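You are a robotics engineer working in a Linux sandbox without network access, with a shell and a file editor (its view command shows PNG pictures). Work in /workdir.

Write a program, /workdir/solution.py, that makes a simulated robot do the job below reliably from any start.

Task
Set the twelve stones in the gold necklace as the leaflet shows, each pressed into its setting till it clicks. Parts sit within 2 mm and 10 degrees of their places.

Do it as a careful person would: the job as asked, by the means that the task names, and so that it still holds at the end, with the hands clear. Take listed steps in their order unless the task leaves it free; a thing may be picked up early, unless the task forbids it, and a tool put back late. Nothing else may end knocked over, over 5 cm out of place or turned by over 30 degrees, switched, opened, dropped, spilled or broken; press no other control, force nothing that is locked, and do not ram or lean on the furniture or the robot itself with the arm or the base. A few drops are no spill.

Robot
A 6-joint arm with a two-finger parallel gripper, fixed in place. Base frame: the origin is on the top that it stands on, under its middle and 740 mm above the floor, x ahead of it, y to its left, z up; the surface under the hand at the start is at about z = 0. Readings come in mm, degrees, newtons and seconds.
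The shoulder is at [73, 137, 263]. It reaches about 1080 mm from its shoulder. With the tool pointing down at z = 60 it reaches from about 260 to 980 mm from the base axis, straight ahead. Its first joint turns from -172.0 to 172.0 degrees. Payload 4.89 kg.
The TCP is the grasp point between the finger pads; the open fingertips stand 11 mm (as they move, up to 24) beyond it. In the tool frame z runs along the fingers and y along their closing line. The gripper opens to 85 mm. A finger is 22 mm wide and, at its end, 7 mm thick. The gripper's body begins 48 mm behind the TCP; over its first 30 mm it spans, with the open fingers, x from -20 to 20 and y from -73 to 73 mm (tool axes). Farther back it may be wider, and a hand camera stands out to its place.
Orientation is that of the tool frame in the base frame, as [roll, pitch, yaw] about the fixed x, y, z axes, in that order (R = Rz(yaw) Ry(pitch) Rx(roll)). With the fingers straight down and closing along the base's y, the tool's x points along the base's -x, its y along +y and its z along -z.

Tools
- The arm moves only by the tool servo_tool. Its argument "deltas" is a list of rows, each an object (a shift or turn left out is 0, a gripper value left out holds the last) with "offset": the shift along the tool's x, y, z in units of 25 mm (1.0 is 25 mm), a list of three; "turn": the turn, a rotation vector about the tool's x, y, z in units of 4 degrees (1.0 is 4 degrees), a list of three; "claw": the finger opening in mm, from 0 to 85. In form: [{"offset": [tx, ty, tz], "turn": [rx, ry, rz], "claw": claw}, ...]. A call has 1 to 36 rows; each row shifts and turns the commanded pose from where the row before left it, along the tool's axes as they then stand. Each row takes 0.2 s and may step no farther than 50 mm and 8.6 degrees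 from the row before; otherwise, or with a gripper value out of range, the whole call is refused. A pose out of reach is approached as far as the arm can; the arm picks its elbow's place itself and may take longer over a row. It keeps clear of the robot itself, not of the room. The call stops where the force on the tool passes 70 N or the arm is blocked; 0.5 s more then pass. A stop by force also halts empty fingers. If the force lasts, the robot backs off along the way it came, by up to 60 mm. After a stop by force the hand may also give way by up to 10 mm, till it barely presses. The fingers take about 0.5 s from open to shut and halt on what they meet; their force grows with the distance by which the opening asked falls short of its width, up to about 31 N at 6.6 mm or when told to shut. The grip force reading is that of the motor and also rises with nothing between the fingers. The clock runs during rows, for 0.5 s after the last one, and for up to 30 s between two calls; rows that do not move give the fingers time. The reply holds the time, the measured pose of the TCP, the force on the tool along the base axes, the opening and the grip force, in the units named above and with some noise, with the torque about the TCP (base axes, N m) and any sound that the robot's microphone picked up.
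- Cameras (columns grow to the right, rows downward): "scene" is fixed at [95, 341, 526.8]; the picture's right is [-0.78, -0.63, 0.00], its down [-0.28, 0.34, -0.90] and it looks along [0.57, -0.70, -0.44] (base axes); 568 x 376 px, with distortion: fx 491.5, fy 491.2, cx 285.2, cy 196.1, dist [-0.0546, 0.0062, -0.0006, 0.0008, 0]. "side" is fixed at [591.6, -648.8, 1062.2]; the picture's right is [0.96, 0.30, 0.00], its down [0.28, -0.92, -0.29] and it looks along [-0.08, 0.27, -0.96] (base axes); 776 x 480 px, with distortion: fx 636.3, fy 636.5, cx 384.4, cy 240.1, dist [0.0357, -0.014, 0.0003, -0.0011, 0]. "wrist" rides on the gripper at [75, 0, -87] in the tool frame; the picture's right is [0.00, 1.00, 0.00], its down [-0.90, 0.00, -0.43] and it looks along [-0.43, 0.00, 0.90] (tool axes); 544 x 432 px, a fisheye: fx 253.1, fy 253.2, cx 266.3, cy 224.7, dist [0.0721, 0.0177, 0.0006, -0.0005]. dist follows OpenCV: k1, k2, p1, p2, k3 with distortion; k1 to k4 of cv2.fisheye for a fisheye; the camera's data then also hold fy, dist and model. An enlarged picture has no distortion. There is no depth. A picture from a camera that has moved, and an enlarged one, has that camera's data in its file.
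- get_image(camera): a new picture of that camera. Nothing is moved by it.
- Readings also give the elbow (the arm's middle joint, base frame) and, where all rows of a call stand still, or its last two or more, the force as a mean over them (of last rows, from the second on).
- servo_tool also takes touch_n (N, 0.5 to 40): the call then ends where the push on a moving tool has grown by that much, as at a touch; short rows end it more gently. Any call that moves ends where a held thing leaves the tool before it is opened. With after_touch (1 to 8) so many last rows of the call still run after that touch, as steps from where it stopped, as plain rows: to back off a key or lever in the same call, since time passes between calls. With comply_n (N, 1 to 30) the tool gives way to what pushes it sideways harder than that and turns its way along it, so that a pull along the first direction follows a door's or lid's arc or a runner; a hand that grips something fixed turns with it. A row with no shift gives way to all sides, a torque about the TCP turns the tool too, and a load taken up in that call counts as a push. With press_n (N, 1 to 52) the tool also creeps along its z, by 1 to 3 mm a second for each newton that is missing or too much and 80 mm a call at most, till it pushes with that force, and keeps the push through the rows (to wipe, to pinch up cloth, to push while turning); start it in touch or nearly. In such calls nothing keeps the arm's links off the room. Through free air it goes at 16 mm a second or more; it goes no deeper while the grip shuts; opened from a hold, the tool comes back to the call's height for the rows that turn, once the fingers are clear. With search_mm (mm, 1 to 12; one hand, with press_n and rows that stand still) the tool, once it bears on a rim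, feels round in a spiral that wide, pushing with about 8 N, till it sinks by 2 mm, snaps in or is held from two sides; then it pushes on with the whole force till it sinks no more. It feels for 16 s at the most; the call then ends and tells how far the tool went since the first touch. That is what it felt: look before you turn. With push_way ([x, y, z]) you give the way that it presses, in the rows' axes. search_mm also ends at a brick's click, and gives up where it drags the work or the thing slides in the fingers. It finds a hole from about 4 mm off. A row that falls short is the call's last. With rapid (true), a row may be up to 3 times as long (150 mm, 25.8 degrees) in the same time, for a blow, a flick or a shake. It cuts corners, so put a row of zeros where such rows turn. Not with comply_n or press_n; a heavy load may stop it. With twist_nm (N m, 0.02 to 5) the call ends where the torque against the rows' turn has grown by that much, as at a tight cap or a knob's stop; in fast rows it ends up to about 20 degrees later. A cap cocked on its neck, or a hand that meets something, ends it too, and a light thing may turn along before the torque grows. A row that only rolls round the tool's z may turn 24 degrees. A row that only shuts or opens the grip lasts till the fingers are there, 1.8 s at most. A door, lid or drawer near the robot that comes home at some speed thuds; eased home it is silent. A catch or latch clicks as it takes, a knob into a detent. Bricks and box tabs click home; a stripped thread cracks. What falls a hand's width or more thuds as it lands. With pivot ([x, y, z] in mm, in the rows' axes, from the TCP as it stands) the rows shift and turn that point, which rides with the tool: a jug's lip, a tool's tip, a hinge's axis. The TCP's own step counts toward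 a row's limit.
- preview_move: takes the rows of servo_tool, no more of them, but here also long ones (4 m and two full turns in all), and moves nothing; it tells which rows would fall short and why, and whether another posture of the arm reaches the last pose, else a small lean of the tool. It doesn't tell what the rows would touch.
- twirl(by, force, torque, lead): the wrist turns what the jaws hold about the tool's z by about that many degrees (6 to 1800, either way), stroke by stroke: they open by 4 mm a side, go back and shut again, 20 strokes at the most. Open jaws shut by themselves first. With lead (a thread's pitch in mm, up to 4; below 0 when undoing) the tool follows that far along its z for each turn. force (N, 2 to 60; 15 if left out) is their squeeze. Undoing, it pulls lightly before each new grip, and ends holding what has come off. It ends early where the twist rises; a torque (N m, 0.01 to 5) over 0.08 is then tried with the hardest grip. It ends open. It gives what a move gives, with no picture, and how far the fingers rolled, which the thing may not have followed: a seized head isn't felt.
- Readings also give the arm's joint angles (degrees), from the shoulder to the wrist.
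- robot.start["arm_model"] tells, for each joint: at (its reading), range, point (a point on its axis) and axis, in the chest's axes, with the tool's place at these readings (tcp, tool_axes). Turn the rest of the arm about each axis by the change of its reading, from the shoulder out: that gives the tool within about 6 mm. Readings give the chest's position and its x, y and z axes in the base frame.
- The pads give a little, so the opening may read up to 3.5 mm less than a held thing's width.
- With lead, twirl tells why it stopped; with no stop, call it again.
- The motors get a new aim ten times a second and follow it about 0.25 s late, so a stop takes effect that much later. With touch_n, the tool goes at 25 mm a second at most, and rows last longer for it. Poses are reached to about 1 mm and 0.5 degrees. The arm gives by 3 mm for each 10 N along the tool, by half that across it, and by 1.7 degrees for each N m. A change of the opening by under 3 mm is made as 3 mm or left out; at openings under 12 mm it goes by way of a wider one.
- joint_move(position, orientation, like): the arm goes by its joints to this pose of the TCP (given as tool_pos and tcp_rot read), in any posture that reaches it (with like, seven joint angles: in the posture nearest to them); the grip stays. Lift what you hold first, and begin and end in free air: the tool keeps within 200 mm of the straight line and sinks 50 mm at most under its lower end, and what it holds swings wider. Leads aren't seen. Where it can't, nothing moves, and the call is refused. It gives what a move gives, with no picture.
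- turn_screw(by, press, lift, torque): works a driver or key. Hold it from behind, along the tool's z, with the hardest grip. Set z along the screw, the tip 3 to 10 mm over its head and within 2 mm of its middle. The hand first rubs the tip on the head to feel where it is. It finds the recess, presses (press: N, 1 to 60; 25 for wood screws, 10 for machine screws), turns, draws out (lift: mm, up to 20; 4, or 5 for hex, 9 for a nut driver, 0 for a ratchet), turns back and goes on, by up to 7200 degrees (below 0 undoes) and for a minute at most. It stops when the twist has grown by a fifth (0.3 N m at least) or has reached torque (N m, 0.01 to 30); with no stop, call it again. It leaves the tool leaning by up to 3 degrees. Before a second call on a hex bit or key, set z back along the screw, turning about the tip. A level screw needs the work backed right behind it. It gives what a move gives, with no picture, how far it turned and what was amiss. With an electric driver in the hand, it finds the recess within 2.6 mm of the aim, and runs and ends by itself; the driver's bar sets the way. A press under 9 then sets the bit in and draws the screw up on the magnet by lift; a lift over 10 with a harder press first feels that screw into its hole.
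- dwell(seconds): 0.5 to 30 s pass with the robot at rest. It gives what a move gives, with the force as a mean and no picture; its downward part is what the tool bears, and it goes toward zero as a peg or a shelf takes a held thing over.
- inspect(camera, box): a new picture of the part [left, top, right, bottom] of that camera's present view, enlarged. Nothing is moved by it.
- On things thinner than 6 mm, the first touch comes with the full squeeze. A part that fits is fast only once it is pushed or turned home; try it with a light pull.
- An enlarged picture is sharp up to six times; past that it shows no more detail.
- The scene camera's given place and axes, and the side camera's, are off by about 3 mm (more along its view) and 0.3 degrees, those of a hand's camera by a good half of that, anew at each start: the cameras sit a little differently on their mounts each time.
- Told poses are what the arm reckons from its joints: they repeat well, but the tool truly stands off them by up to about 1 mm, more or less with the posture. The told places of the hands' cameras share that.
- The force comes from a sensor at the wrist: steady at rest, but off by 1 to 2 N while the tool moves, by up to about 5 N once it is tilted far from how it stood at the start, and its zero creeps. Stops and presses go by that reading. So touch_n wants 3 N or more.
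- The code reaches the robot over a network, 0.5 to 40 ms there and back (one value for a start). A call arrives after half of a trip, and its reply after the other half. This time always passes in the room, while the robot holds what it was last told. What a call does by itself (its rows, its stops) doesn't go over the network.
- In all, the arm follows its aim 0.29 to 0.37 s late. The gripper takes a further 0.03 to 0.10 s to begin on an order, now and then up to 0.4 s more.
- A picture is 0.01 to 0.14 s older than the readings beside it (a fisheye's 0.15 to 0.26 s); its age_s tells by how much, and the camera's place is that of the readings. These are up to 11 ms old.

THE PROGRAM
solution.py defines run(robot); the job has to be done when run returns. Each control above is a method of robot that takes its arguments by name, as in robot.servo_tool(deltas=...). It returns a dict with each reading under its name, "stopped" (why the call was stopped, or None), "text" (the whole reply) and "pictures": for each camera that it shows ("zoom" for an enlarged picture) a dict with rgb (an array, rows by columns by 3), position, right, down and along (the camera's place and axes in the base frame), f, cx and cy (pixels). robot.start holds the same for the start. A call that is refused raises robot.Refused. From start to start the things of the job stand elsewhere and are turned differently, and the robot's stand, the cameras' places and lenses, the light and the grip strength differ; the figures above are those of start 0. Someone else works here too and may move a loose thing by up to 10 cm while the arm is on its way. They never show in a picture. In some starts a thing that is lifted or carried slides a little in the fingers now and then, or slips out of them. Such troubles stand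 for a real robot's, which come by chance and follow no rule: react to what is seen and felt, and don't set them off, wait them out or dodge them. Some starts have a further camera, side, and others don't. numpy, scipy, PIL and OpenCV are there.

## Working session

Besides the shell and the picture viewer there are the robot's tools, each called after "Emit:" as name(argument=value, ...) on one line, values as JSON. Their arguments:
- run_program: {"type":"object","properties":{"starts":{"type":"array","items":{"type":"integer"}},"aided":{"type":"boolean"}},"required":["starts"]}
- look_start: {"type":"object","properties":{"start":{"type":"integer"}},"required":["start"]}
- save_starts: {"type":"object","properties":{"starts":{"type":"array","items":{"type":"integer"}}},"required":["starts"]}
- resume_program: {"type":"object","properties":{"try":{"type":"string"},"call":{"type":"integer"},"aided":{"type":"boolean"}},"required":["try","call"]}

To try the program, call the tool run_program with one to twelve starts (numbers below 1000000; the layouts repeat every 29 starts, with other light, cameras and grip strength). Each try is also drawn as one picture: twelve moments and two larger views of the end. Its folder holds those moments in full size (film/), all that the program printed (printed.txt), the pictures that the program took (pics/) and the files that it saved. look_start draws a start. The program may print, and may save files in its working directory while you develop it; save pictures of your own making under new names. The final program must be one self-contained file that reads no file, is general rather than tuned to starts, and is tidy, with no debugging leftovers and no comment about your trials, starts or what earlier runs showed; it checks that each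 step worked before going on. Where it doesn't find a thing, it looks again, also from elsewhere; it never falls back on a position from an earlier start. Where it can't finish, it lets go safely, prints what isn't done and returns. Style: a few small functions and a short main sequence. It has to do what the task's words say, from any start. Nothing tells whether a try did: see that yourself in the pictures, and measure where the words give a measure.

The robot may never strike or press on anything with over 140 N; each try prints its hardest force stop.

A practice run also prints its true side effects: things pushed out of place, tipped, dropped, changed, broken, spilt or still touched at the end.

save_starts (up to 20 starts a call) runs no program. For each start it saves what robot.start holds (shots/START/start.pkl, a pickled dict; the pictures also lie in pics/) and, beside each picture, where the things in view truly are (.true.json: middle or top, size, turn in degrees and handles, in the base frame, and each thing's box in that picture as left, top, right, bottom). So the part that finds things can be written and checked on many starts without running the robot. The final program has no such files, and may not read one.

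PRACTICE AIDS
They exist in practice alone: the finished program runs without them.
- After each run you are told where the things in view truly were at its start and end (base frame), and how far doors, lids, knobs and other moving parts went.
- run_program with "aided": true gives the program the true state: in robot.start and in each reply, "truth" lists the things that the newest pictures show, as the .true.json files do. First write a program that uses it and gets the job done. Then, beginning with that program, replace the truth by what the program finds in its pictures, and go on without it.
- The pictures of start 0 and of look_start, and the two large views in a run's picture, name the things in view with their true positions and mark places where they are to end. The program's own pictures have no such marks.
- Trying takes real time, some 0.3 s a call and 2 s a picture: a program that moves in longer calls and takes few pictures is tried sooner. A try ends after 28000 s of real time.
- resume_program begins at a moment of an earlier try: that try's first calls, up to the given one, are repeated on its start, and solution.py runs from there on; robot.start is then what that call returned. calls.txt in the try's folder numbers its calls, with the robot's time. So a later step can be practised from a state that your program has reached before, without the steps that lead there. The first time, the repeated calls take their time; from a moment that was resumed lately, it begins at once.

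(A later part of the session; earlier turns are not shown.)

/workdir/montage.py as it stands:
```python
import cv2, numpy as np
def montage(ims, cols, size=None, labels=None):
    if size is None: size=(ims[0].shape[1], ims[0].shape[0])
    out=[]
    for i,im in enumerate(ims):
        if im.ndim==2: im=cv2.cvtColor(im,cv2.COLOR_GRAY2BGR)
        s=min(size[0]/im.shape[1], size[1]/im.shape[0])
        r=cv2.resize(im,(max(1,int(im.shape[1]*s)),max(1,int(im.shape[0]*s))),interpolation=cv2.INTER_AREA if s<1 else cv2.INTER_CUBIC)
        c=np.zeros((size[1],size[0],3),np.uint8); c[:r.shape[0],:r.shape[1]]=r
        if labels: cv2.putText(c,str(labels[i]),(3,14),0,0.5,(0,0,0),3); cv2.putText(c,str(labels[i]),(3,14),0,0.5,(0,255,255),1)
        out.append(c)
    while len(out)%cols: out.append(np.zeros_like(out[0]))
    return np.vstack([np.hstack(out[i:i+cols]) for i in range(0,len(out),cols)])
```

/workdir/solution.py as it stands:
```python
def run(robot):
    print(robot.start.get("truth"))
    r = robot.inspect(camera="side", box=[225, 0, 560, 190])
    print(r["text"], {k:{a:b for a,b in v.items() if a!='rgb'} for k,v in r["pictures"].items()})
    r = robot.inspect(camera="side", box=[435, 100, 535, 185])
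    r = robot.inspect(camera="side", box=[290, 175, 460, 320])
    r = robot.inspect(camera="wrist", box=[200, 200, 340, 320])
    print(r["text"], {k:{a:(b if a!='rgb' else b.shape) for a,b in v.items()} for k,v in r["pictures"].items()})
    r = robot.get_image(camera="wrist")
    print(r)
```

View /workdir/tmp/a.png

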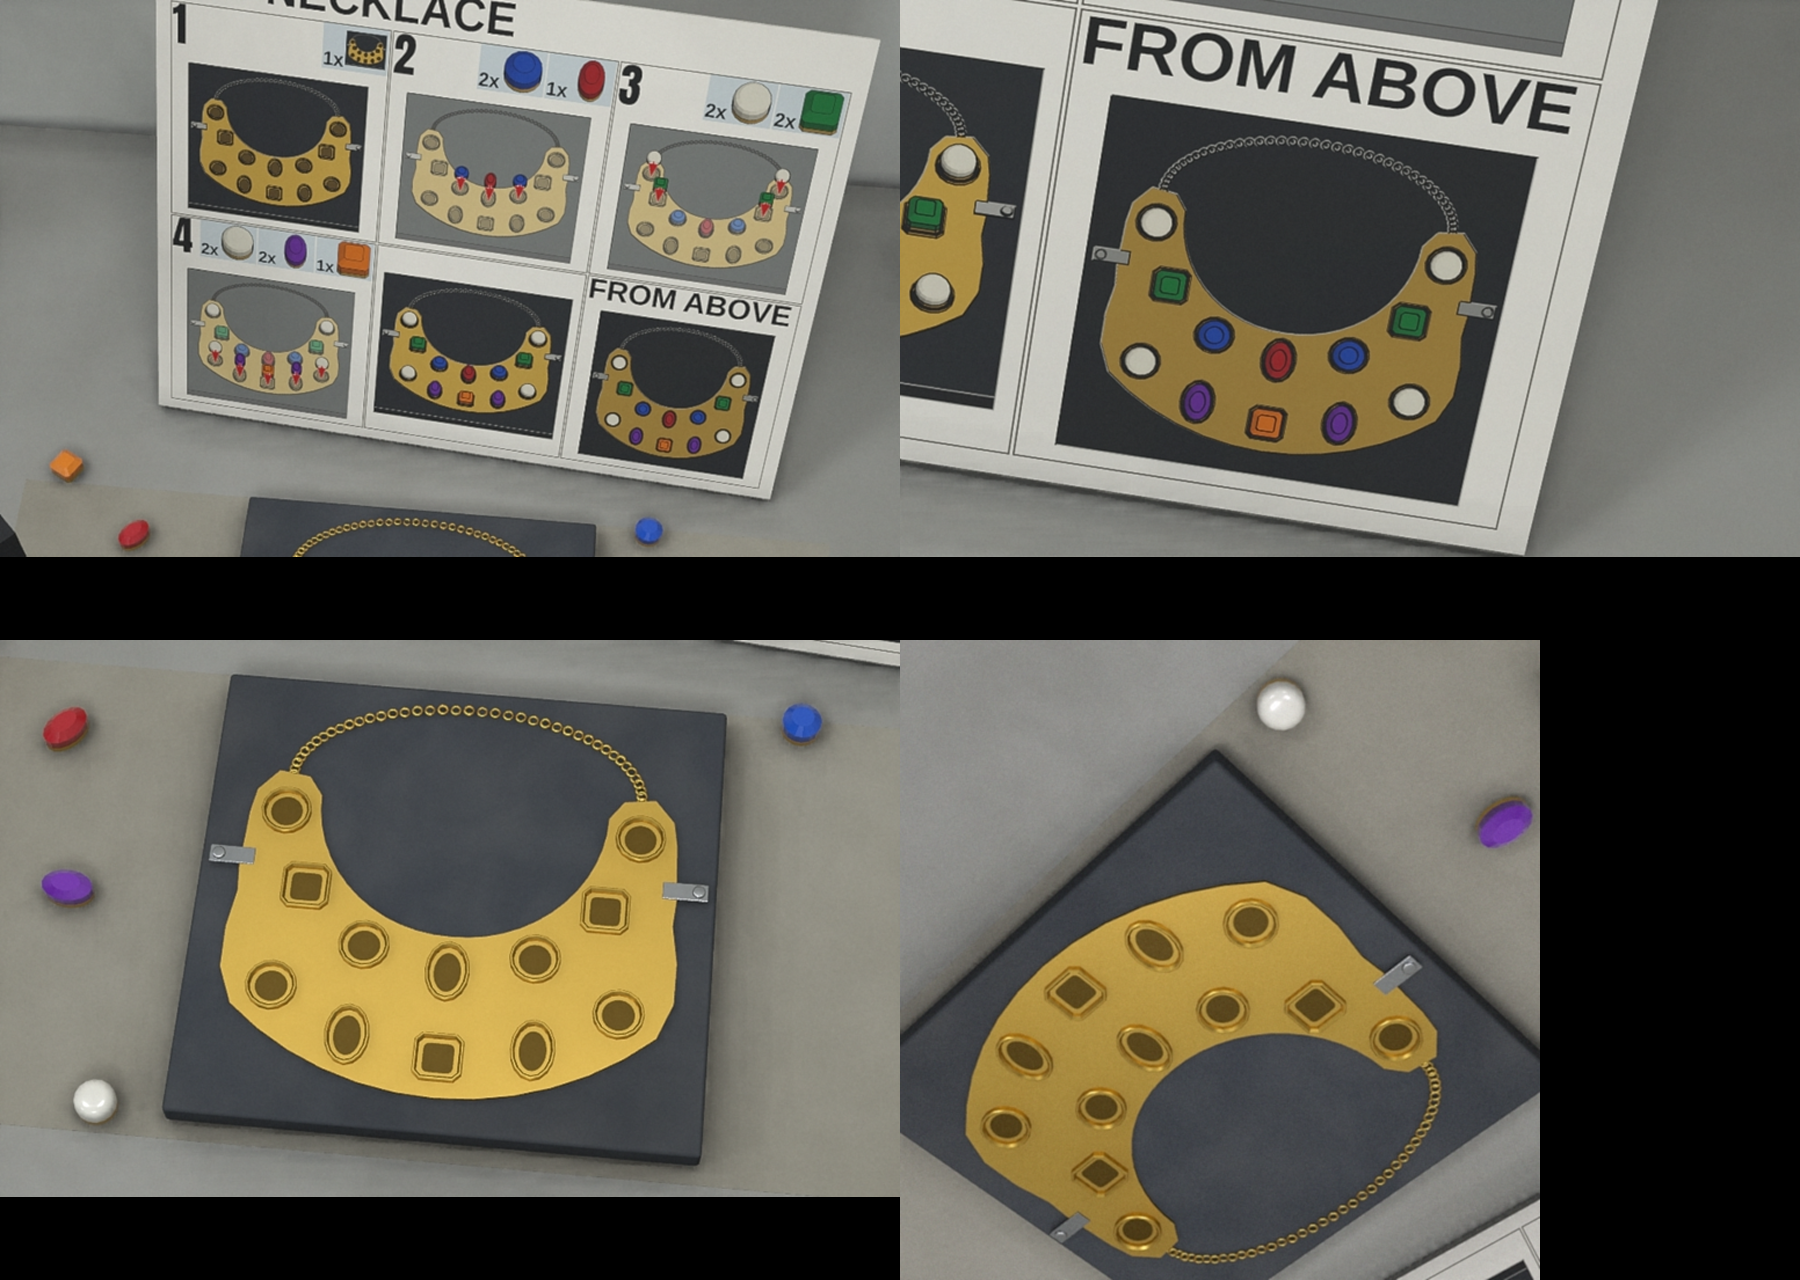

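View /workdir/runs/003_start3/film.png

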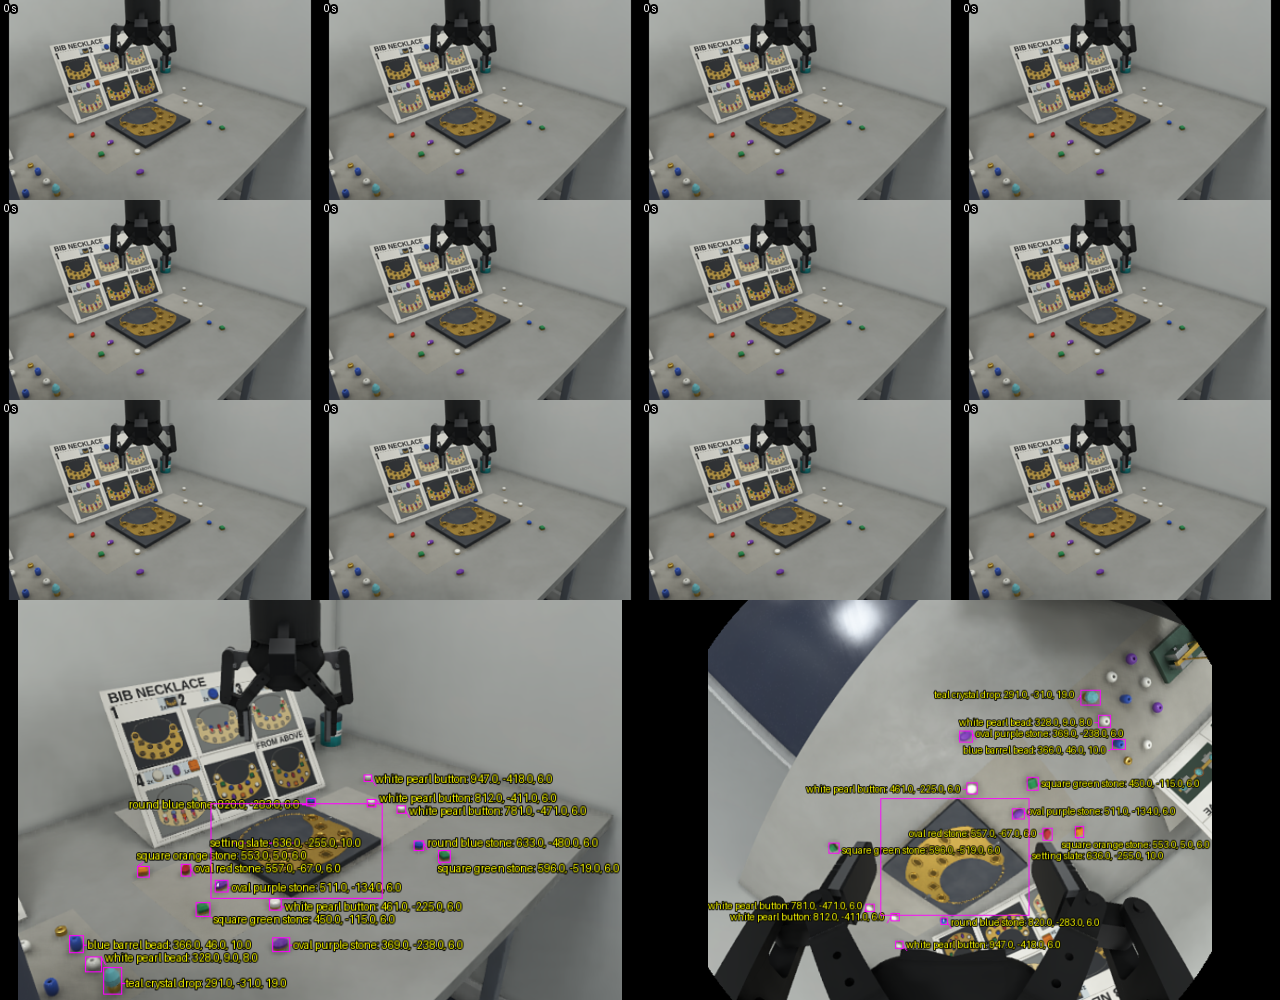

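```bash
cd /workdir; cat > truth.py <<'E'
import json,glob,pickle,numpy as np
def things(i):
    T={}
    for f in glob.glob(f'shots/{i}/pics/*.true.json'):
        for t in json.load(open(f))['things']:
            T[(t['name'],tuple(t['centre']))]=t
    return list(T.values())
def stones(i): return [t for t in things(i) if 'stone' in t['name'] or 'button' in t['name']]
def start(i): return pickle.load(open(f'shots/{i}/start.pkl','rb'))
E
python3 -c "
from truth import *
for i in range(40):
    s=start(i); ax=np.array(s['arm_model']['point'][0][:2]); ch=np.array(s['chest axes']); 
    st=stones(i); P=np.array([t['centre'][:2] for t in st]); d=np.linalg.norm(P-ax,axis=1); o=np.argsort(d)
    D=np.linalg.norm(P[:,None]-P[None],axis=2)+np.eye(12)*999
    print(i,ax,s['chest position'],ch[0],'near %.0f'%d[o[0]],'far',[(int(d[k]),st[k]['name'][:10]) for k in o[-2:]],'gap %.0f'%D.min(), set(t['tilt'] for t in st), s['joint angles'][-1])
"
```

```text
0 [60.  0.] [-0.1, 0.1, 263.1] [1. 0. 0.] near 362 far [(868, 'square gre'), (929, 'round blue')] gap 51 {0} -5.3
1 [60.  0.] [-0.0, -0.1, 263.0] [1. 0. 0.] near 312 far [(844, 'round blue'), (960, 'white pear')] gap 44 {0} -91.8
2 [60.  0.] [-0.0, 0.1, 263.0] [1. 0. 0.] near 394 far [(865, 'white pear'), (876, 'white pear')] gap 58 {0} 4.1
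3 [60.  0.] [0.2, 0.1, 263.1] [1. 0. 0.] near 390 far [(861, 'white pear'), (980, 'white pear')] gap 54 {0} -56.4
4 [60.  0.] [-0.0, -0.0, 263.2] [1. 0. 0.] near 470 far [(949, 'white pear'), (1031, 'square gre')] gap 54 {0} -50.8
5 [60.  0.] [-0.0, -0.0, 263.0] [1. 0. 0.] near 525 far [(972, 'white pear'), (975, 'round blue')] gap 46 {0} 61.8
6 [60.  0.] [0.0, 0.0, 262.9] [1. 0. 0.] near 394 far [(880, 'white pear'), (954, 'round blue')] gap 42 {0} -93.0
7 [60.  0.] [-0.0, 0.0, 262.8] [1.e+00 4.e-04 0.e+00] near 427 far [(851, 'white pear'), (963, 'white pear')] gap 50 {0} -99.4
8 [60.  0.] [-0.0, 0.1, 263.0] [1.e+00 4.e-04 0.e+00] near 304 far [(901, 'round blue'), (995, 'white pear')] gap 49 {0} -54.5
9 [60.  0.] [-0.0, 0.1, 263.0] [1. 0. 0.] near 433 far [(948, 'white pear'), (1042, 'round blue')] gap 55 {0} -51.8
10 [60.  0.] [0.0, -0.0, 263.0] [1. 0. 0.] near 522 far [(942, 'round blue'), (1033, 'square gre')] gap 42 {0} -73.0
11 [60.  0.] [0.1, -0.0, 263.0] [1. 0. 0.] near 424 far [(895, 'square gre'), (912, 'round blue')] gap 37 {0} -9.3
12 [60.  0.] [-0.1, -0.1, 262.8] [1. 0. 0.] near 416 far [(901, 'white pear'), (984, 'square gre')] gap 48 {0} -45.4
13 [60.  0.] [-0.1, -0.0, 263.0] [1. 0. 0.] near 427 far [(930, 'round blue'), (950, 'white pear')] gap 53 {0} -53.3
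14 [60.  0.] [0.1, -0.1, 262.9] [1. 0. 0.] near 441 far [(1002, 'round blue'), (1037, 'white pear')] gap 62 {0} -17.8
15 [60.  0.] [0.1, -0.0, 263.0] [1. 0. 0.] near 345 far [(834, 'white pear'), (890, 'white pear')] gap 46 {0} -5.7
16 [60.  0.] [0.2, -0.1, 263.0] [1. 0. 0.] near 403 far [(853, 'round blue'), (904, 'white pear')] gap 54 {0} -3.4
17 [60.  0.] [0.1, 0.1, 263.0] [1. 0. 0.] near 398 far [(882, 'square gre'), (940, 'round blue')] gap 47 {0} 2.2
18 [60.  0.] [0.3, -0.0, 263.1] [1. 0. 0.] near 432 far [(923, 'white pear'), (953, 'white pear')] gap 60 {0} -26.0
19 [60.  0.] [-0.1, -0.0, 263.1] [1.e+00 2.e-04 0.e+00] near 377 far [(898, 'round blue'), (950, 'white pear')] gap 54 {0} 21.8
20 [60.  0.] [-0.1, 0.1, 263.0] [1. 0. 0.] near 393 far [(966, 'white pear'), (995, 'white pear')] gap 64 {0} -85.5
21 [60.  0.] [0.1, -0.0, 263.0] [1. 0. 0.] near 394 far [(893, 'white pear'), (904, 'white pear')] gap 47 {0} 2.3
22 [60.  0.] [-0.1, 0.0, 263.1] [1. 0. 0.] near 398 far [(943, 'white pear'), (963, 'white pear')] gap 49 {0} -21.1
23 [60.  0.] [-0.2, -0.0, 262.9] [1. 0. 0.] near 416 far [(969, 'white pear'), (1009, 'square gre')] gap 52 {0} -1.4
24 [60.  0.] [0.2, -0.1, 263.1] [1. 0. 0.] near 393 far [(925, 'white pear'), (931, 'round blue')] gap 52 {0} -82.0
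25 [60.  0.] [0.1, 0.0, 263.0] [1. 0. 0.] near 420 far [(885, 'white pear'), (953, 'white pear')] gap 45 {0} -71.6
26 [60.  0.] [0.0, -0.0, 263.1] [1. 0. 0.] near 364 far [(983, 'round blue'), (999, 'round blue')] gap 45 {0} -32.1
27 [60.  0.] [0.1, 0.1, 262.9] [1. 0. 0.] near 348 far [(877, 'square gre'), (919, 'white pear')] gap 47 {0} -63.2
28 [60.  0.] [-0.1, 0.1, 263.1] [1. 0. 0.] near 414 far [(966, 'round blue'), (996, 'square gre')] gap 52 {0} 1.6
29 [60.  0.] [0.1, -0.0, 263.1] [1. 0. 0.] near 362 far [(868, 'square gre'), (929, 'round blue')] gap 51 {0} -90.8
30 [60.  0.] [0.2, 0.2, 263.2] [1. 0. 0.] near 312 far [(844, 'round blue'), (960, 'white pear')] gap 44 {0} -58.8
31 [60.  0.] [-0.2, 0.0, 262.9] [1. 0. 0.] near 394 far [(865, 'white pear'), (876, 'white pear')] gap 58 {0} -57.5
32 [60.  0.] [-0.1, 0.1, 263.1] [1. 0. 0.] near 390 far [(861, 'white pear'), (980, 'white pear')] gap 54 {0} -78.4
33 [60.  0.] [0.1, 0.0, 263.2] [1. 0. 0.] near 470 far [(949, 'white pear'), (1031, 'square gre')] gap 54 {0} -73.4
34 [60.  0.] [-0.1, 0.0, 263.1] [1.e+00 2.e-04 0.e+00] near 525 far [(972, 'white pear'), (975, 'round blue')] gap 45 {0} 97.6
35 [60.  0.] [0.1, -0.0, 263.2] [1. 0. 0.] near 394 far [(880, 'white pear'), (954, 'round blue')] gap 42 {0} -4.5
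36 [60.  0.] [-0.2, 0.0, 262.9] [1.e+00 4.e-04 0.e+00] near 427 far [(851, 'white pear'), (963, 'white pear')] gap 50 {0} -59.4
37 [60.  0.] [0.1, -0.1, 263.0] [1.e+00 4.e-04 0.e+00] near 304 far [(901, 'round blue'), (995, 'white pear')] gap 49 {0} -108.4
38 [60.  0.] [0.1, 0.3, 263.0] [1. 0. 0.] near 433 far [(948, 'white pear'), (1042, 'round blue')] gap 55 {0} -19.2
39 [60.  0.] [-0.0, 0.0, 263.0] [1. 0. 0.] near 522 far [(942, 'round blue'), (1033, 'square gre')] gap 42 {0} -32.8
```

```bash
cd /workdir; mkdir -p dev; cat > dev/lib0.py <<'E'
import pickle
import cv2
import numpy as np
from scipy.spatial.transform import Rotation as Rot

def down(yaw, lean=0.0):
    return Rot.from_euler("z", yaw, degrees=True) * Rot.from_euler("x", 180, degrees=True) * Rot.from_euler("y", -lean, degrees=True)

LOG = []
class Hand:
    def __init__(self, robot):
        self.robot = robot
        self.take(robot.start)
    def take(self, r):
        self.r = r
        self.pos = np.array(r["tool_pos"], float)
        self.rot = Rot.from_euler("xyz", r["tcp_rot"], degrees=True)
        return r
    def rows(self, pos, rot=None, claw=None, step=40.0, rest=0):
        rot = self.rot if rot is None else rot
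        shift = np.array(pos, float) - self.pos
        turn = (self.rot.inv() * rot).as_rotvec(degrees=True)
        n = max(1, int(np.ceil(max(np.linalg.norm(shift) / step, np.linalg.norm(turn) / 8))))
        rows = []
        for k in range(n):
            now = self.rot * Rot.from_rotvec(turn * k / n, degrees=True)
            row = {"offset": (now.inv().apply(shift / n) / 25).tolist(), "turn": (turn / n / 4).tolist()}
            if claw is not None: row["claw"] = claw
            rows.append(row)
        return rows + [{"offset": [0, 0, 0]}] * rest
    def go(self, pos, rot=None, claw=None, step=40.0, rest=0, **kw):
        want = self.rot if rot is None else rot
        r = self.take(self.robot.servo_tool(deltas=self.rows(pos, rot, claw, step, rest), **kw))
        self.say("go", np.round(self.pos - pos, 1), np.round((want.inv()*self.rot).as_rotvec(degrees=True), 1))
        return r
    def say(self, *a):
        r = self.r
        print(*a, "| t", r["time"], r["tool_pos"], r["tcp_rot"], "F", r["contact_force"], "M", r["moment"], "w", r["grip_width"], r["grasp_force"], r["stopped"], list(r.get("pictures", {})),
              {k: v for k, v in r.items() if k not in ("time","tool_pos","tcp_rot","contact_force","moment","grip_width","grasp_force","stopped","pictures","text","truth","elbow","chest position","chest axes","joint angles")})
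    def zoom(self, box, cam="wrist", tag=None):
        p = self.robot.inspect(camera=cam, box=[int(b) for b in box])["pictures"]["zoom"]
        LOG.append((tag, p, self.pos.copy(), self.rot.as_matrix()))
        return p
def save(name="log.pkl"):
    pickle.dump(LOG, open(name, "wb"))
def project(p, X):
    d = np.atleast_2d(X) - p["position"]
    x, y, z = d @ p["right"], d @ p["down"], d @ p["along"]
    return np.stack([p["cx"] + p["f"] * x / z, p["cy"] + p["f"] * y / z], -1)
def box_at(h, X, half):
    c = h.rot.inv().apply(np.array(X) - h.pos) - [75, 0, -87]
    x, y, z = c[1], c @ [-0.904, 0, -0.427], c @ [-0.427, 0, 0.904]
    r = np.hypot(x, y); t = np.arctan2(r, z); td = t * (1 + 0.0721 * t**2 + 0.0177 * t**4)
    u, v = 266.3 + 253.1 * td * x / max(r, 1e-9), 224.7 + 253.1 * td * y / max(r, 1e-9)
    return [u - half, v - half, u + half, v + half]
E
cat > dev/e1.py <<'E'
def run(robot):
    h = Hand(robot)
    S = np.array([636., -255, 16])
    r = h.go([560, -300, 200], down(225)); print(r["text"])
    h.go([560, -300, 200], down(225))
    h.go([560, -300, 200], down(225), rest=2)
    for yaw in (225, 165, 285, 105):
        p = S + [-15, -15, 0]
        h.go(p + [0, 0, 170], down(yaw), rest=2)
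        h.zoom(box_at(h, p, 110), tag="slate")
    h.go(S + [-15, -15, 170], down(225), rest=2)
    h.go(S + [-15, -15, 100], down(225), rest=2)
    h.zoom(box_at(h, S + [-15, -15, 0], 130), tag="slate")
    p = S + [-25, -25, 0]
    h.go(p + [0, 0, 50], down(225), claw=36, rest=2)
    h.zoom(box_at(h, p, 46), tag="close")
    h.go(p + [0, 0, 100], down(225))
    for X in ([461, -225, 6], [450, -115, 6], [511, -134, 6], [633, -480, 6]):
        h.go(np.array(X) + [0, 0, 100], down(225))
        h.go(np.array(X) + [0, 0, 50], down(225), rest=2)
        h.zoom(box_at(h, X, 46), tag="stone")
        h.go(np.array(X) + [0, 0, 100], down(225))
    save()
E
cat dev/lib0.py dev/e1.py > solution.py
```

```text
(no output)
```

Emit:
run_program(starts=[3])

```text
start 3: the program ran to its end; ended at 42 s after 33 calls; force stops 0; side effects: none; picture: runs/004_start3/film.png
truly, at the start (base frame, mm): white pearl button middle [461.0, -225.0, 6.0], turned 123.0 degrees; square green stone middle [450.0, -115.0, 6.0], turned -65.0 degrees; round blue stone middle [820.0, -283.0, 6.0], turned 47.0 degrees; oval red stone middle [557.0, -67.0, 6.0], turned -86.0 degrees; round blue stone middle [633.0, -480.0, 6.0], turned 65.0 degrees; square green stone middle [596.0, -519.0, 6.0], turned 111.0 degrees; white pearl button middle [781.0, -471.0, 6.0], turned -165.0 degrees; white pearl button middle [812.0, -411.0, 6.0], turned 101.0 degrees; oval purple stone middle [369.0, -238.0, 6.0], turned -153.0 degrees; square orange stone middle [553.0, 5.0, 6.0], turned -75.0 degrees; oval purple stone middle [511.0, -134.0, 6.0], turned 41.0 degrees; white pearl button middle [947.0, -418.0, 6.0], turned 55.0 degrees; teal crystal drop middle [291.0,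 -31.0, 19.0], turned 135.0 degrees; setting slate middle [636.0, -255.0, 10.0], turned -45.0 degrees; white pearl bead middle [328.0, 9.0, 8.0], turned 123.0 degrees; blue barrel bead middle [366.0, 46.0, 10.0], turned 79.0 degrees
truly, at the end (base frame, mm): white pearl button middle [461.0, -225.0, 6.0], turned 123.0 degrees; square green stone middle [450.0, -115.0, 6.0], turned -65.0 degrees; round blue stone middle [820.0, -283.0, 6.0], turned 47.0 degrees; oval red stone middle [557.0, -67.0, 6.0], turned -86.0 degrees; round blue stone middle [633.0, -480.0, 6.0], turned 65.0 degrees; square green stone middle [596.0, -519.0, 6.0], turned 111.0 degrees; white pearl button middle [781.0, -471.0, 6.0], turned -165.0 degrees; white pearl button middle [812.0, -411.0, 6.0], turned 101.0 degrees; oval purple stone middle [369.0, -238.0, 6.0], turned -153.0 degrees; square orange stone middle [553.0, 5.0, 6.0], turned -75.0 degrees; oval purple stone middle [511.0, -134.0, 6.0], turned 41.0 degrees; white pearl button middle [947.0, -418.0, 6.0], turned 55.0 degrees; setting slate middle [636.0, -255.0, 10.0], turned -45.0 degrees; necklace leaflet middle [838.0, -93.0, 133.0], turned -50.0 degrees
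 z of": [260.0, -80.0]}
go [ 0.2 -0.4  0.2] [-0.2 -0.2 -0.1] | t 28.9 [461.2, -225.4, 56.2] [179.8, 0.2, -134.9] F [0.0, 0.0, 0.6] M [0.01, -0.01, 0.01] w 36.4 0.1 None [] {'mean force': [0.23, -0.37, 0.22], "joints allow a turn about the tool's z of": [260.0, -80.0]}
go [ 0.   0.6 -0.2] [ 0.1  0.2 -0.1] | t 30.0 [461.0, -224.4, 105.8] [-179.9, -0.2, -134.9] F [0.0, -0.4, -0.2] M [0.07, 0.0, 0.0] w 36.4 0.2 None [] {"joints allow a turn about the tool's z of": [260.0, -80.0]}
go [-0.1  0.1  0.2] [-0.   0.2  0.3] | t 31.3 [449.9, -114.9, 106.2] [-180.0, -0.2, -135.3] F [0.0, -1.0, 0.0] M [0.16, 0.0, 0.03] w 36.4 0.0 None [] {"joints allow a turn about the tool's z of": [250.0, -90.0]}
go [ 0.  -0.2  0.1] [ 0.   0.1 -0.1] | t 32.8 [450.0, -115.2, 56.1] [-180.0, -0.1, -134.9] F [-0.3, -0.2, 0.4] M [0.04, -0.05, 0.02] w 36.4 0.1 None [] {'mean force': [0.0, -0.38, 0.26], "joints allow a turn about the tool's z of": [250.0, -90.0]}
go [ 0.1 -0.3  0.7] [-0.2 -0.3 -0.2] | t 33.8 [450.1, -115.3, 106.7] [179.8, 0.3, -134.8] F [-0.1, -0.7, 0.1] M [0.1, -0.02, 0.0] w 36.4 0.2 None [] {"joints allow a turn about the tool's z of": [250.0, -90.0]}
go [ 0.2 -0.3 -0.4] [ 0.   0.2 -0.1] | t 34.8 [511.2, -134.3, 105.6] [-180.0, -0.2, -134.9] F [-0.6, 0.0, -0.2] M [-0.01, -0.08, 0.01] w 36.4 0.1 None [] {"joints allow a turn about the tool's z of": [250.0, -90.0]}
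go [ 0.   0.  -0.3] [ 0.2 -0.1  0.4] | t 36.3 [511.0, -134.0, 55.7] [-179.8, 0.1, -135.4] F [0.1, 0.0, 0.4] M [-0.02, 0.02, 0.0] w 36.4 0.1 None [] {'mean force': [0.18, -0.27, 0.23], "joints allow a turn about the tool's z of": [250.0, -90.0]}
go [-0.4 -0.1  0.4] [ 0.2 -0.1 -0.1] | t 37.3 [510.6, -134.1, 106.4] [-179.8, 0.1, -134.9] F [-0.5, -0.4, -0.7] M [0.05, -0.07, 0.01] w 36.4 0.0 None [] {"joints allow a turn about the tool's z of": [250.0, -90.0]}
go [ 0.8 -0.1 -2.3] [-0.4 -0.2 -0.1] | t 39.9 [633.8, -480.1, 103.7] [179.6, 0.2, -134.9] F [-0.6, 0.2, 0.0] M [-0.03, -0.08, -0.01] w 36.4 0.0 None [] {"joints allow a turn about the tool's z of": [270.0, -80.0]}
go [0.  0.5 0.5] [ 0.3  0.2 -0.1] | t 41.4 [633.0, -479.5, 56.5] [-179.7, -0.2, -134.9] F [-0.3, 0.0, 0.6] M [0.01, -0.03, 0.01] w 36.4 0.1 None [] {'mean force': [-0.04, -0.14, 0.3], "joints allow a turn about the tool's z of": [270.0, -80.0]}
go [ 0.2 -0.7  0.4] [-0.3  0.2  0.4] | t 42.4 [633.2, -480.7, 106.4] [179.7, -0.2, -135.4] F [-0.3, 0.0, -0.3] M [0.01, -0.04, 0.0] w 36.4 0.1 None [] {"joints allow a turn about the tool's z of": [270.0, -80.0]}
```

```bash
cd /workdir; ls runs/004_start3; cut -c1-260 runs/004_start3/printed.txt | head -32; python3 -c "
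import cv2,glob,pickle
from montage import *
L=pickle.load(open('runs/004_start3/log.pkl','rb'))
print([(l[0],l[1]['rgb'].shape,l[1]['f']) for l in L])
cv2.imwrite('tmp/a.png',montage([l[1]['rgb'][:,:,::-1] for l in L[1:]],3))"
```

```text
calls.txt
film
film.png
log.pkl
pics
printed.txt
solution.py
go [ 0.3  0.2 -0.1] [ 0.   0.3 -0.2] | t 1.9 [560.3, -299.8, 199.9] [-180.0, -0.3, -134.8] F [-0.2, 0.1, 0.1] M [0.0, -0.04, 0.01] w 85.2 0.0 None [] {"joints allow a turn about the tool's z of": [260.0, -80.0]}
time: 1.9
tool_pos: [560.3, -299.8, 199.9]
tcp_rot: [-180.0, -0.3, -134.8]
contact_force: [-0.2, 0.1, 0.1]
moment: [0.0, -0.04, 0.01]
grip_width: 85.2
grasp_force: 0.0
joint angles: [-44.1, 19.8, 0.0, 104.5, 124.3, 90.3, -89.3]
elbow: [168.0, -95.1, 663.0]
joints allow a turn about the tool's z of: [260.0, -80.0]
chest position: [0.2, 0.1, 263.1]
chest axes: [[1.0, 0.0, 0.0], [0.0, 1.0, 0.0], [0.0, 0.0, 1.0]]
go [0.2 0.2 0. ] [-0.2 -0.2  0.3] | t 2.7 [560.2, -299.8, 200.0] [179.8, 0.2, -135.3] F [-0.6, -0.1, -0.1] M [0.01, -0.08, 0.01] w 85.2 0.1 None [] {"joints allow a turn about the tool's z of": [260.0, -80.0]}
go [-1.   0.1 -0.1] [ 0.5 -0.2 -0.2] | t 3.9 [559.0, -299.9, 199.9] [-179.5, 0.2, -134.8] F [-0.1, -0.1, -0.4] M [0.01, -0.01, 0.01] w 85.2 0.0 None [] {'mean force': [-0.17, -0.09, -0.49], "joints allow a turn about the tool's z of": [260.0, -80.0]}
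go [ 0.5 -0.5  0.3] [-0.3 -0.1 -0.2] | t 5.3 [621.5, -270.5, 186.3] [179.7, 0.1, -134.8] F [-0.4, -0.3, 0.3] M [0.04, -0.07, 0.0] w 85.2 0.0 None [] {'mean force': [-0.02, 0.01, -0.07], "joints allow a turn about the tool's z of": [250.0, -90.0]}
go [ 0.1  0.3 -0.2] [0.2 0.  0.2] | t 8.0 [621.1, -269.7, 185.8] [-179.8, 0.0, 164.8] F [0.0, 0.1, 0.0] M [-0.03, -0.02, 0.01] w 85.2 0.1 None [] {'mean force': [-0.21, -0.16, -0.04], "joints allow a turn about the tool's z of": [190.0, -150.0]}
go [0.1 0.3 0. ] [-0.1 -0.1  0.1] | t 12.2 [621.1, -269.7, 186.0] [179.9, 0.1, -75.1] F [-0.3, -0.1, 0.2] M [0.0, -0.04, -0.01] w 85.2 0.1 None [] {'mean force': [-0.23, -0.1, 0.21], "joints allow a turn about the tool's z of": [310.0, -30.0]}
go [-0.3  0.4  0. ] [-0.2 -0.3 -0. ] | t 17.9 [620.7, -269.6, 186.0] [179.8, 0.3, 105.0] F [-0.1, 0.0, 0.0] M [0.01, -0.01, 0.01] w 85.2 0.1 None [] {'mean force': [0.0, -0.16, -0.02], "joints allow a turn about the tool's z of": [130.0, -210.0]}
go [-0.3  0.5  0.5] [-0.2 -0.1 -0.1] | t 21.9 [620.7, -269.5, 186.5] [179.8, 0.1, -134.9] F [0.0, -0.1, 0.0] M [0.02, -0.01, 0.01] w 85.2 0.1 None [] {'mean force': [-0.07, -0.07, 0.04], "joints allow a turn about the tool's z of": [250.0, -90.0]}
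go [-0.1  0.2 -0.2] [-0.2 -0.1 -0.1] | t 23.4 [620.9, -269.8, 115.8] [179.8, 0.1, -134.9] F [-0.3, 0.0, 1.0] M [0.01, -0.04, 0.03] w 85.2 0.0 None [] {'mean force': [0.02, -0.19, 0.22], "joints allow a turn about the tool's z of": [250.0, -90.0]}
go [-0.4 -0.6 -0.4] [0.2 0.2 0.4] | t 24.8 [610.6, -280.6, 65.6] [-179.8, -0.2, -135.4] F [0.1, 0.0, 0.6] M [-0.01, 0.0, 0.01] w 36.4 0.0 None [] {'mean force': [-0.03, -0.3, 0.29], "joints allow a turn about the tool's z of": [260.0, -90.0]}
go [0.6 0.2 0.6] [ 0.2  0.2 -0.1] | t 25.9 [611.6, -279.8, 116.6] [-179.8, -0.2, -134.9] F [-0.5, -0.2, -0.5] M [0.04, -0.08, 0.0] w 36.4 0.0 None [] {"joints allow a turn about the tool's z of": [260.0, -90.0]}
go [-0.5  0.1 -0.1] [-0.1 -0.2 -0.1] | t 27.5 [460.5, -224.9, 105.9] [179.9, 0.2, -134.9] F [0.2, -0.3, -0.3] M [0.05, 0.01, 0.01] w 36.4 0.1 None [] {"joints allow a turn about the tool's z of": [260.0, -80.0]}
go [ 0.2 -0.4  0.2] [-0.2 -0.2 -0.1] | t 28.9 [461.2, -225.4, 56.2] [179.8, 0.2, -134.9] F [0.0, 0.0, 0.6] M [0.01, -0.01, 0.01] w 36.4 0.1 None [] {'mean force': [0.23, -0.37, 0.22], "joints allow a turn about the tool's z of": [260.0, -80.0]}
go [ 0.   0.6 -0.2] [ 0.1  0.2 -0.1] | t 30.0 [461.0, -224.4, 105.8] [-179.9, -0.2, -134.9] F [0.0, -0.4, -0.2] M [0.07, 0.0, 0.0] w 36.4 0.2 None [] {"joints allow a turn about the tool's z of": [260.0, -80.0]}
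go [-0.1  0.1  0.2] [-0.   0.2  0.3] | t 31.3 [449.9, -114.9, 106.2] [-180.0, -0.2, -135.3] F [0.0, -1.0, 0.0] M [0.16, 0.0, 0.03] w 36.4 0.0 None [] {"joints allow a turn about the tool's z of": [250.0, -90.0]}
go [ 0.  -0.2  0.1] [ 0.   0.1 -0.1] | t 32.8 [450.0, -115.2, 56.1] [-180.0, -0.1, -134.9] F [-0.3, -0.2, 0.4] M [0.04, -0.05, 0.02] w 36.4 0.1 None [] {'mean force': [0.0, -0.38, 0.26], "joints allow a turn about the tool's z of": [250.0, -90.0]}
go [ 0.1 -0.3  0.7] [-0.2 -0.3 -0.2] | t 33.8 [450.1, -115.3, 106.7] [179.8, 0.3, -134.8] F [-0.1, -0.7, 0.1] M [0.1, -0.02, 0.0] w 36.4 0.2 None [] {"joints allow a turn about the tool's z of": [250.0, -90.0]}
go [ 0.2 -0.3 -0.4] [ 0.   0.2 -0.1] | t 34.8 [511.2, -134.3, 105.6] [-180.0, -0.2, -134.9] F [-0.6, 0.0, -0.2] M [-0.01, -0.08, 0.01] w 36.4 0.1 None [] {"joints allow a turn about the tool's z of": [250.0, -90.0]}
go [ 0.   0.  -0.3] [ 0.2 -0.1  0.4] | t 36.3 [511.0, -134.0, 55.7] [-179.8, 0.1, -135.4] F [0.1, 0.0, 0.4] M [-0.02, 0.02, 0.0] w 36.4 0.1 None [] {'mean force': [0.18, -0.27, 0.23], "joints allow a turn about the tool's z of": [250.0, -90.0]}
go [-0.4 -0.1  0.4] [ 0.2 -0.1 -0.1] | t 37.3 [510.6, -134.1, 106.4] [-179.8, 0.1, -134.9] F [-0.5, -0.4, -0.7] M [0.05, -0.07, 0.01] w 36.4 0.0 None [] {"joints allow a turn about the tool's z of": [250.0, -90.0]}
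[('slate', (544, 544, 3), 538.8), ('slate', (544, 544, 3), 538.8), ('slate', (544, 544, 3), 538.8), ('slate', (544, 544, 3), 538.5), ('slate', (544, 544, 3), 448.9), ('close', (544, 544, 3), 1460.5), ('stone', (544, 544, 3), 1462.4), ('stone', (544, 544, 3), 1462.4), ('stone', (544, 544, 3), 1462.4), ('stone', (544, 544, 3), 1462.4)]
```

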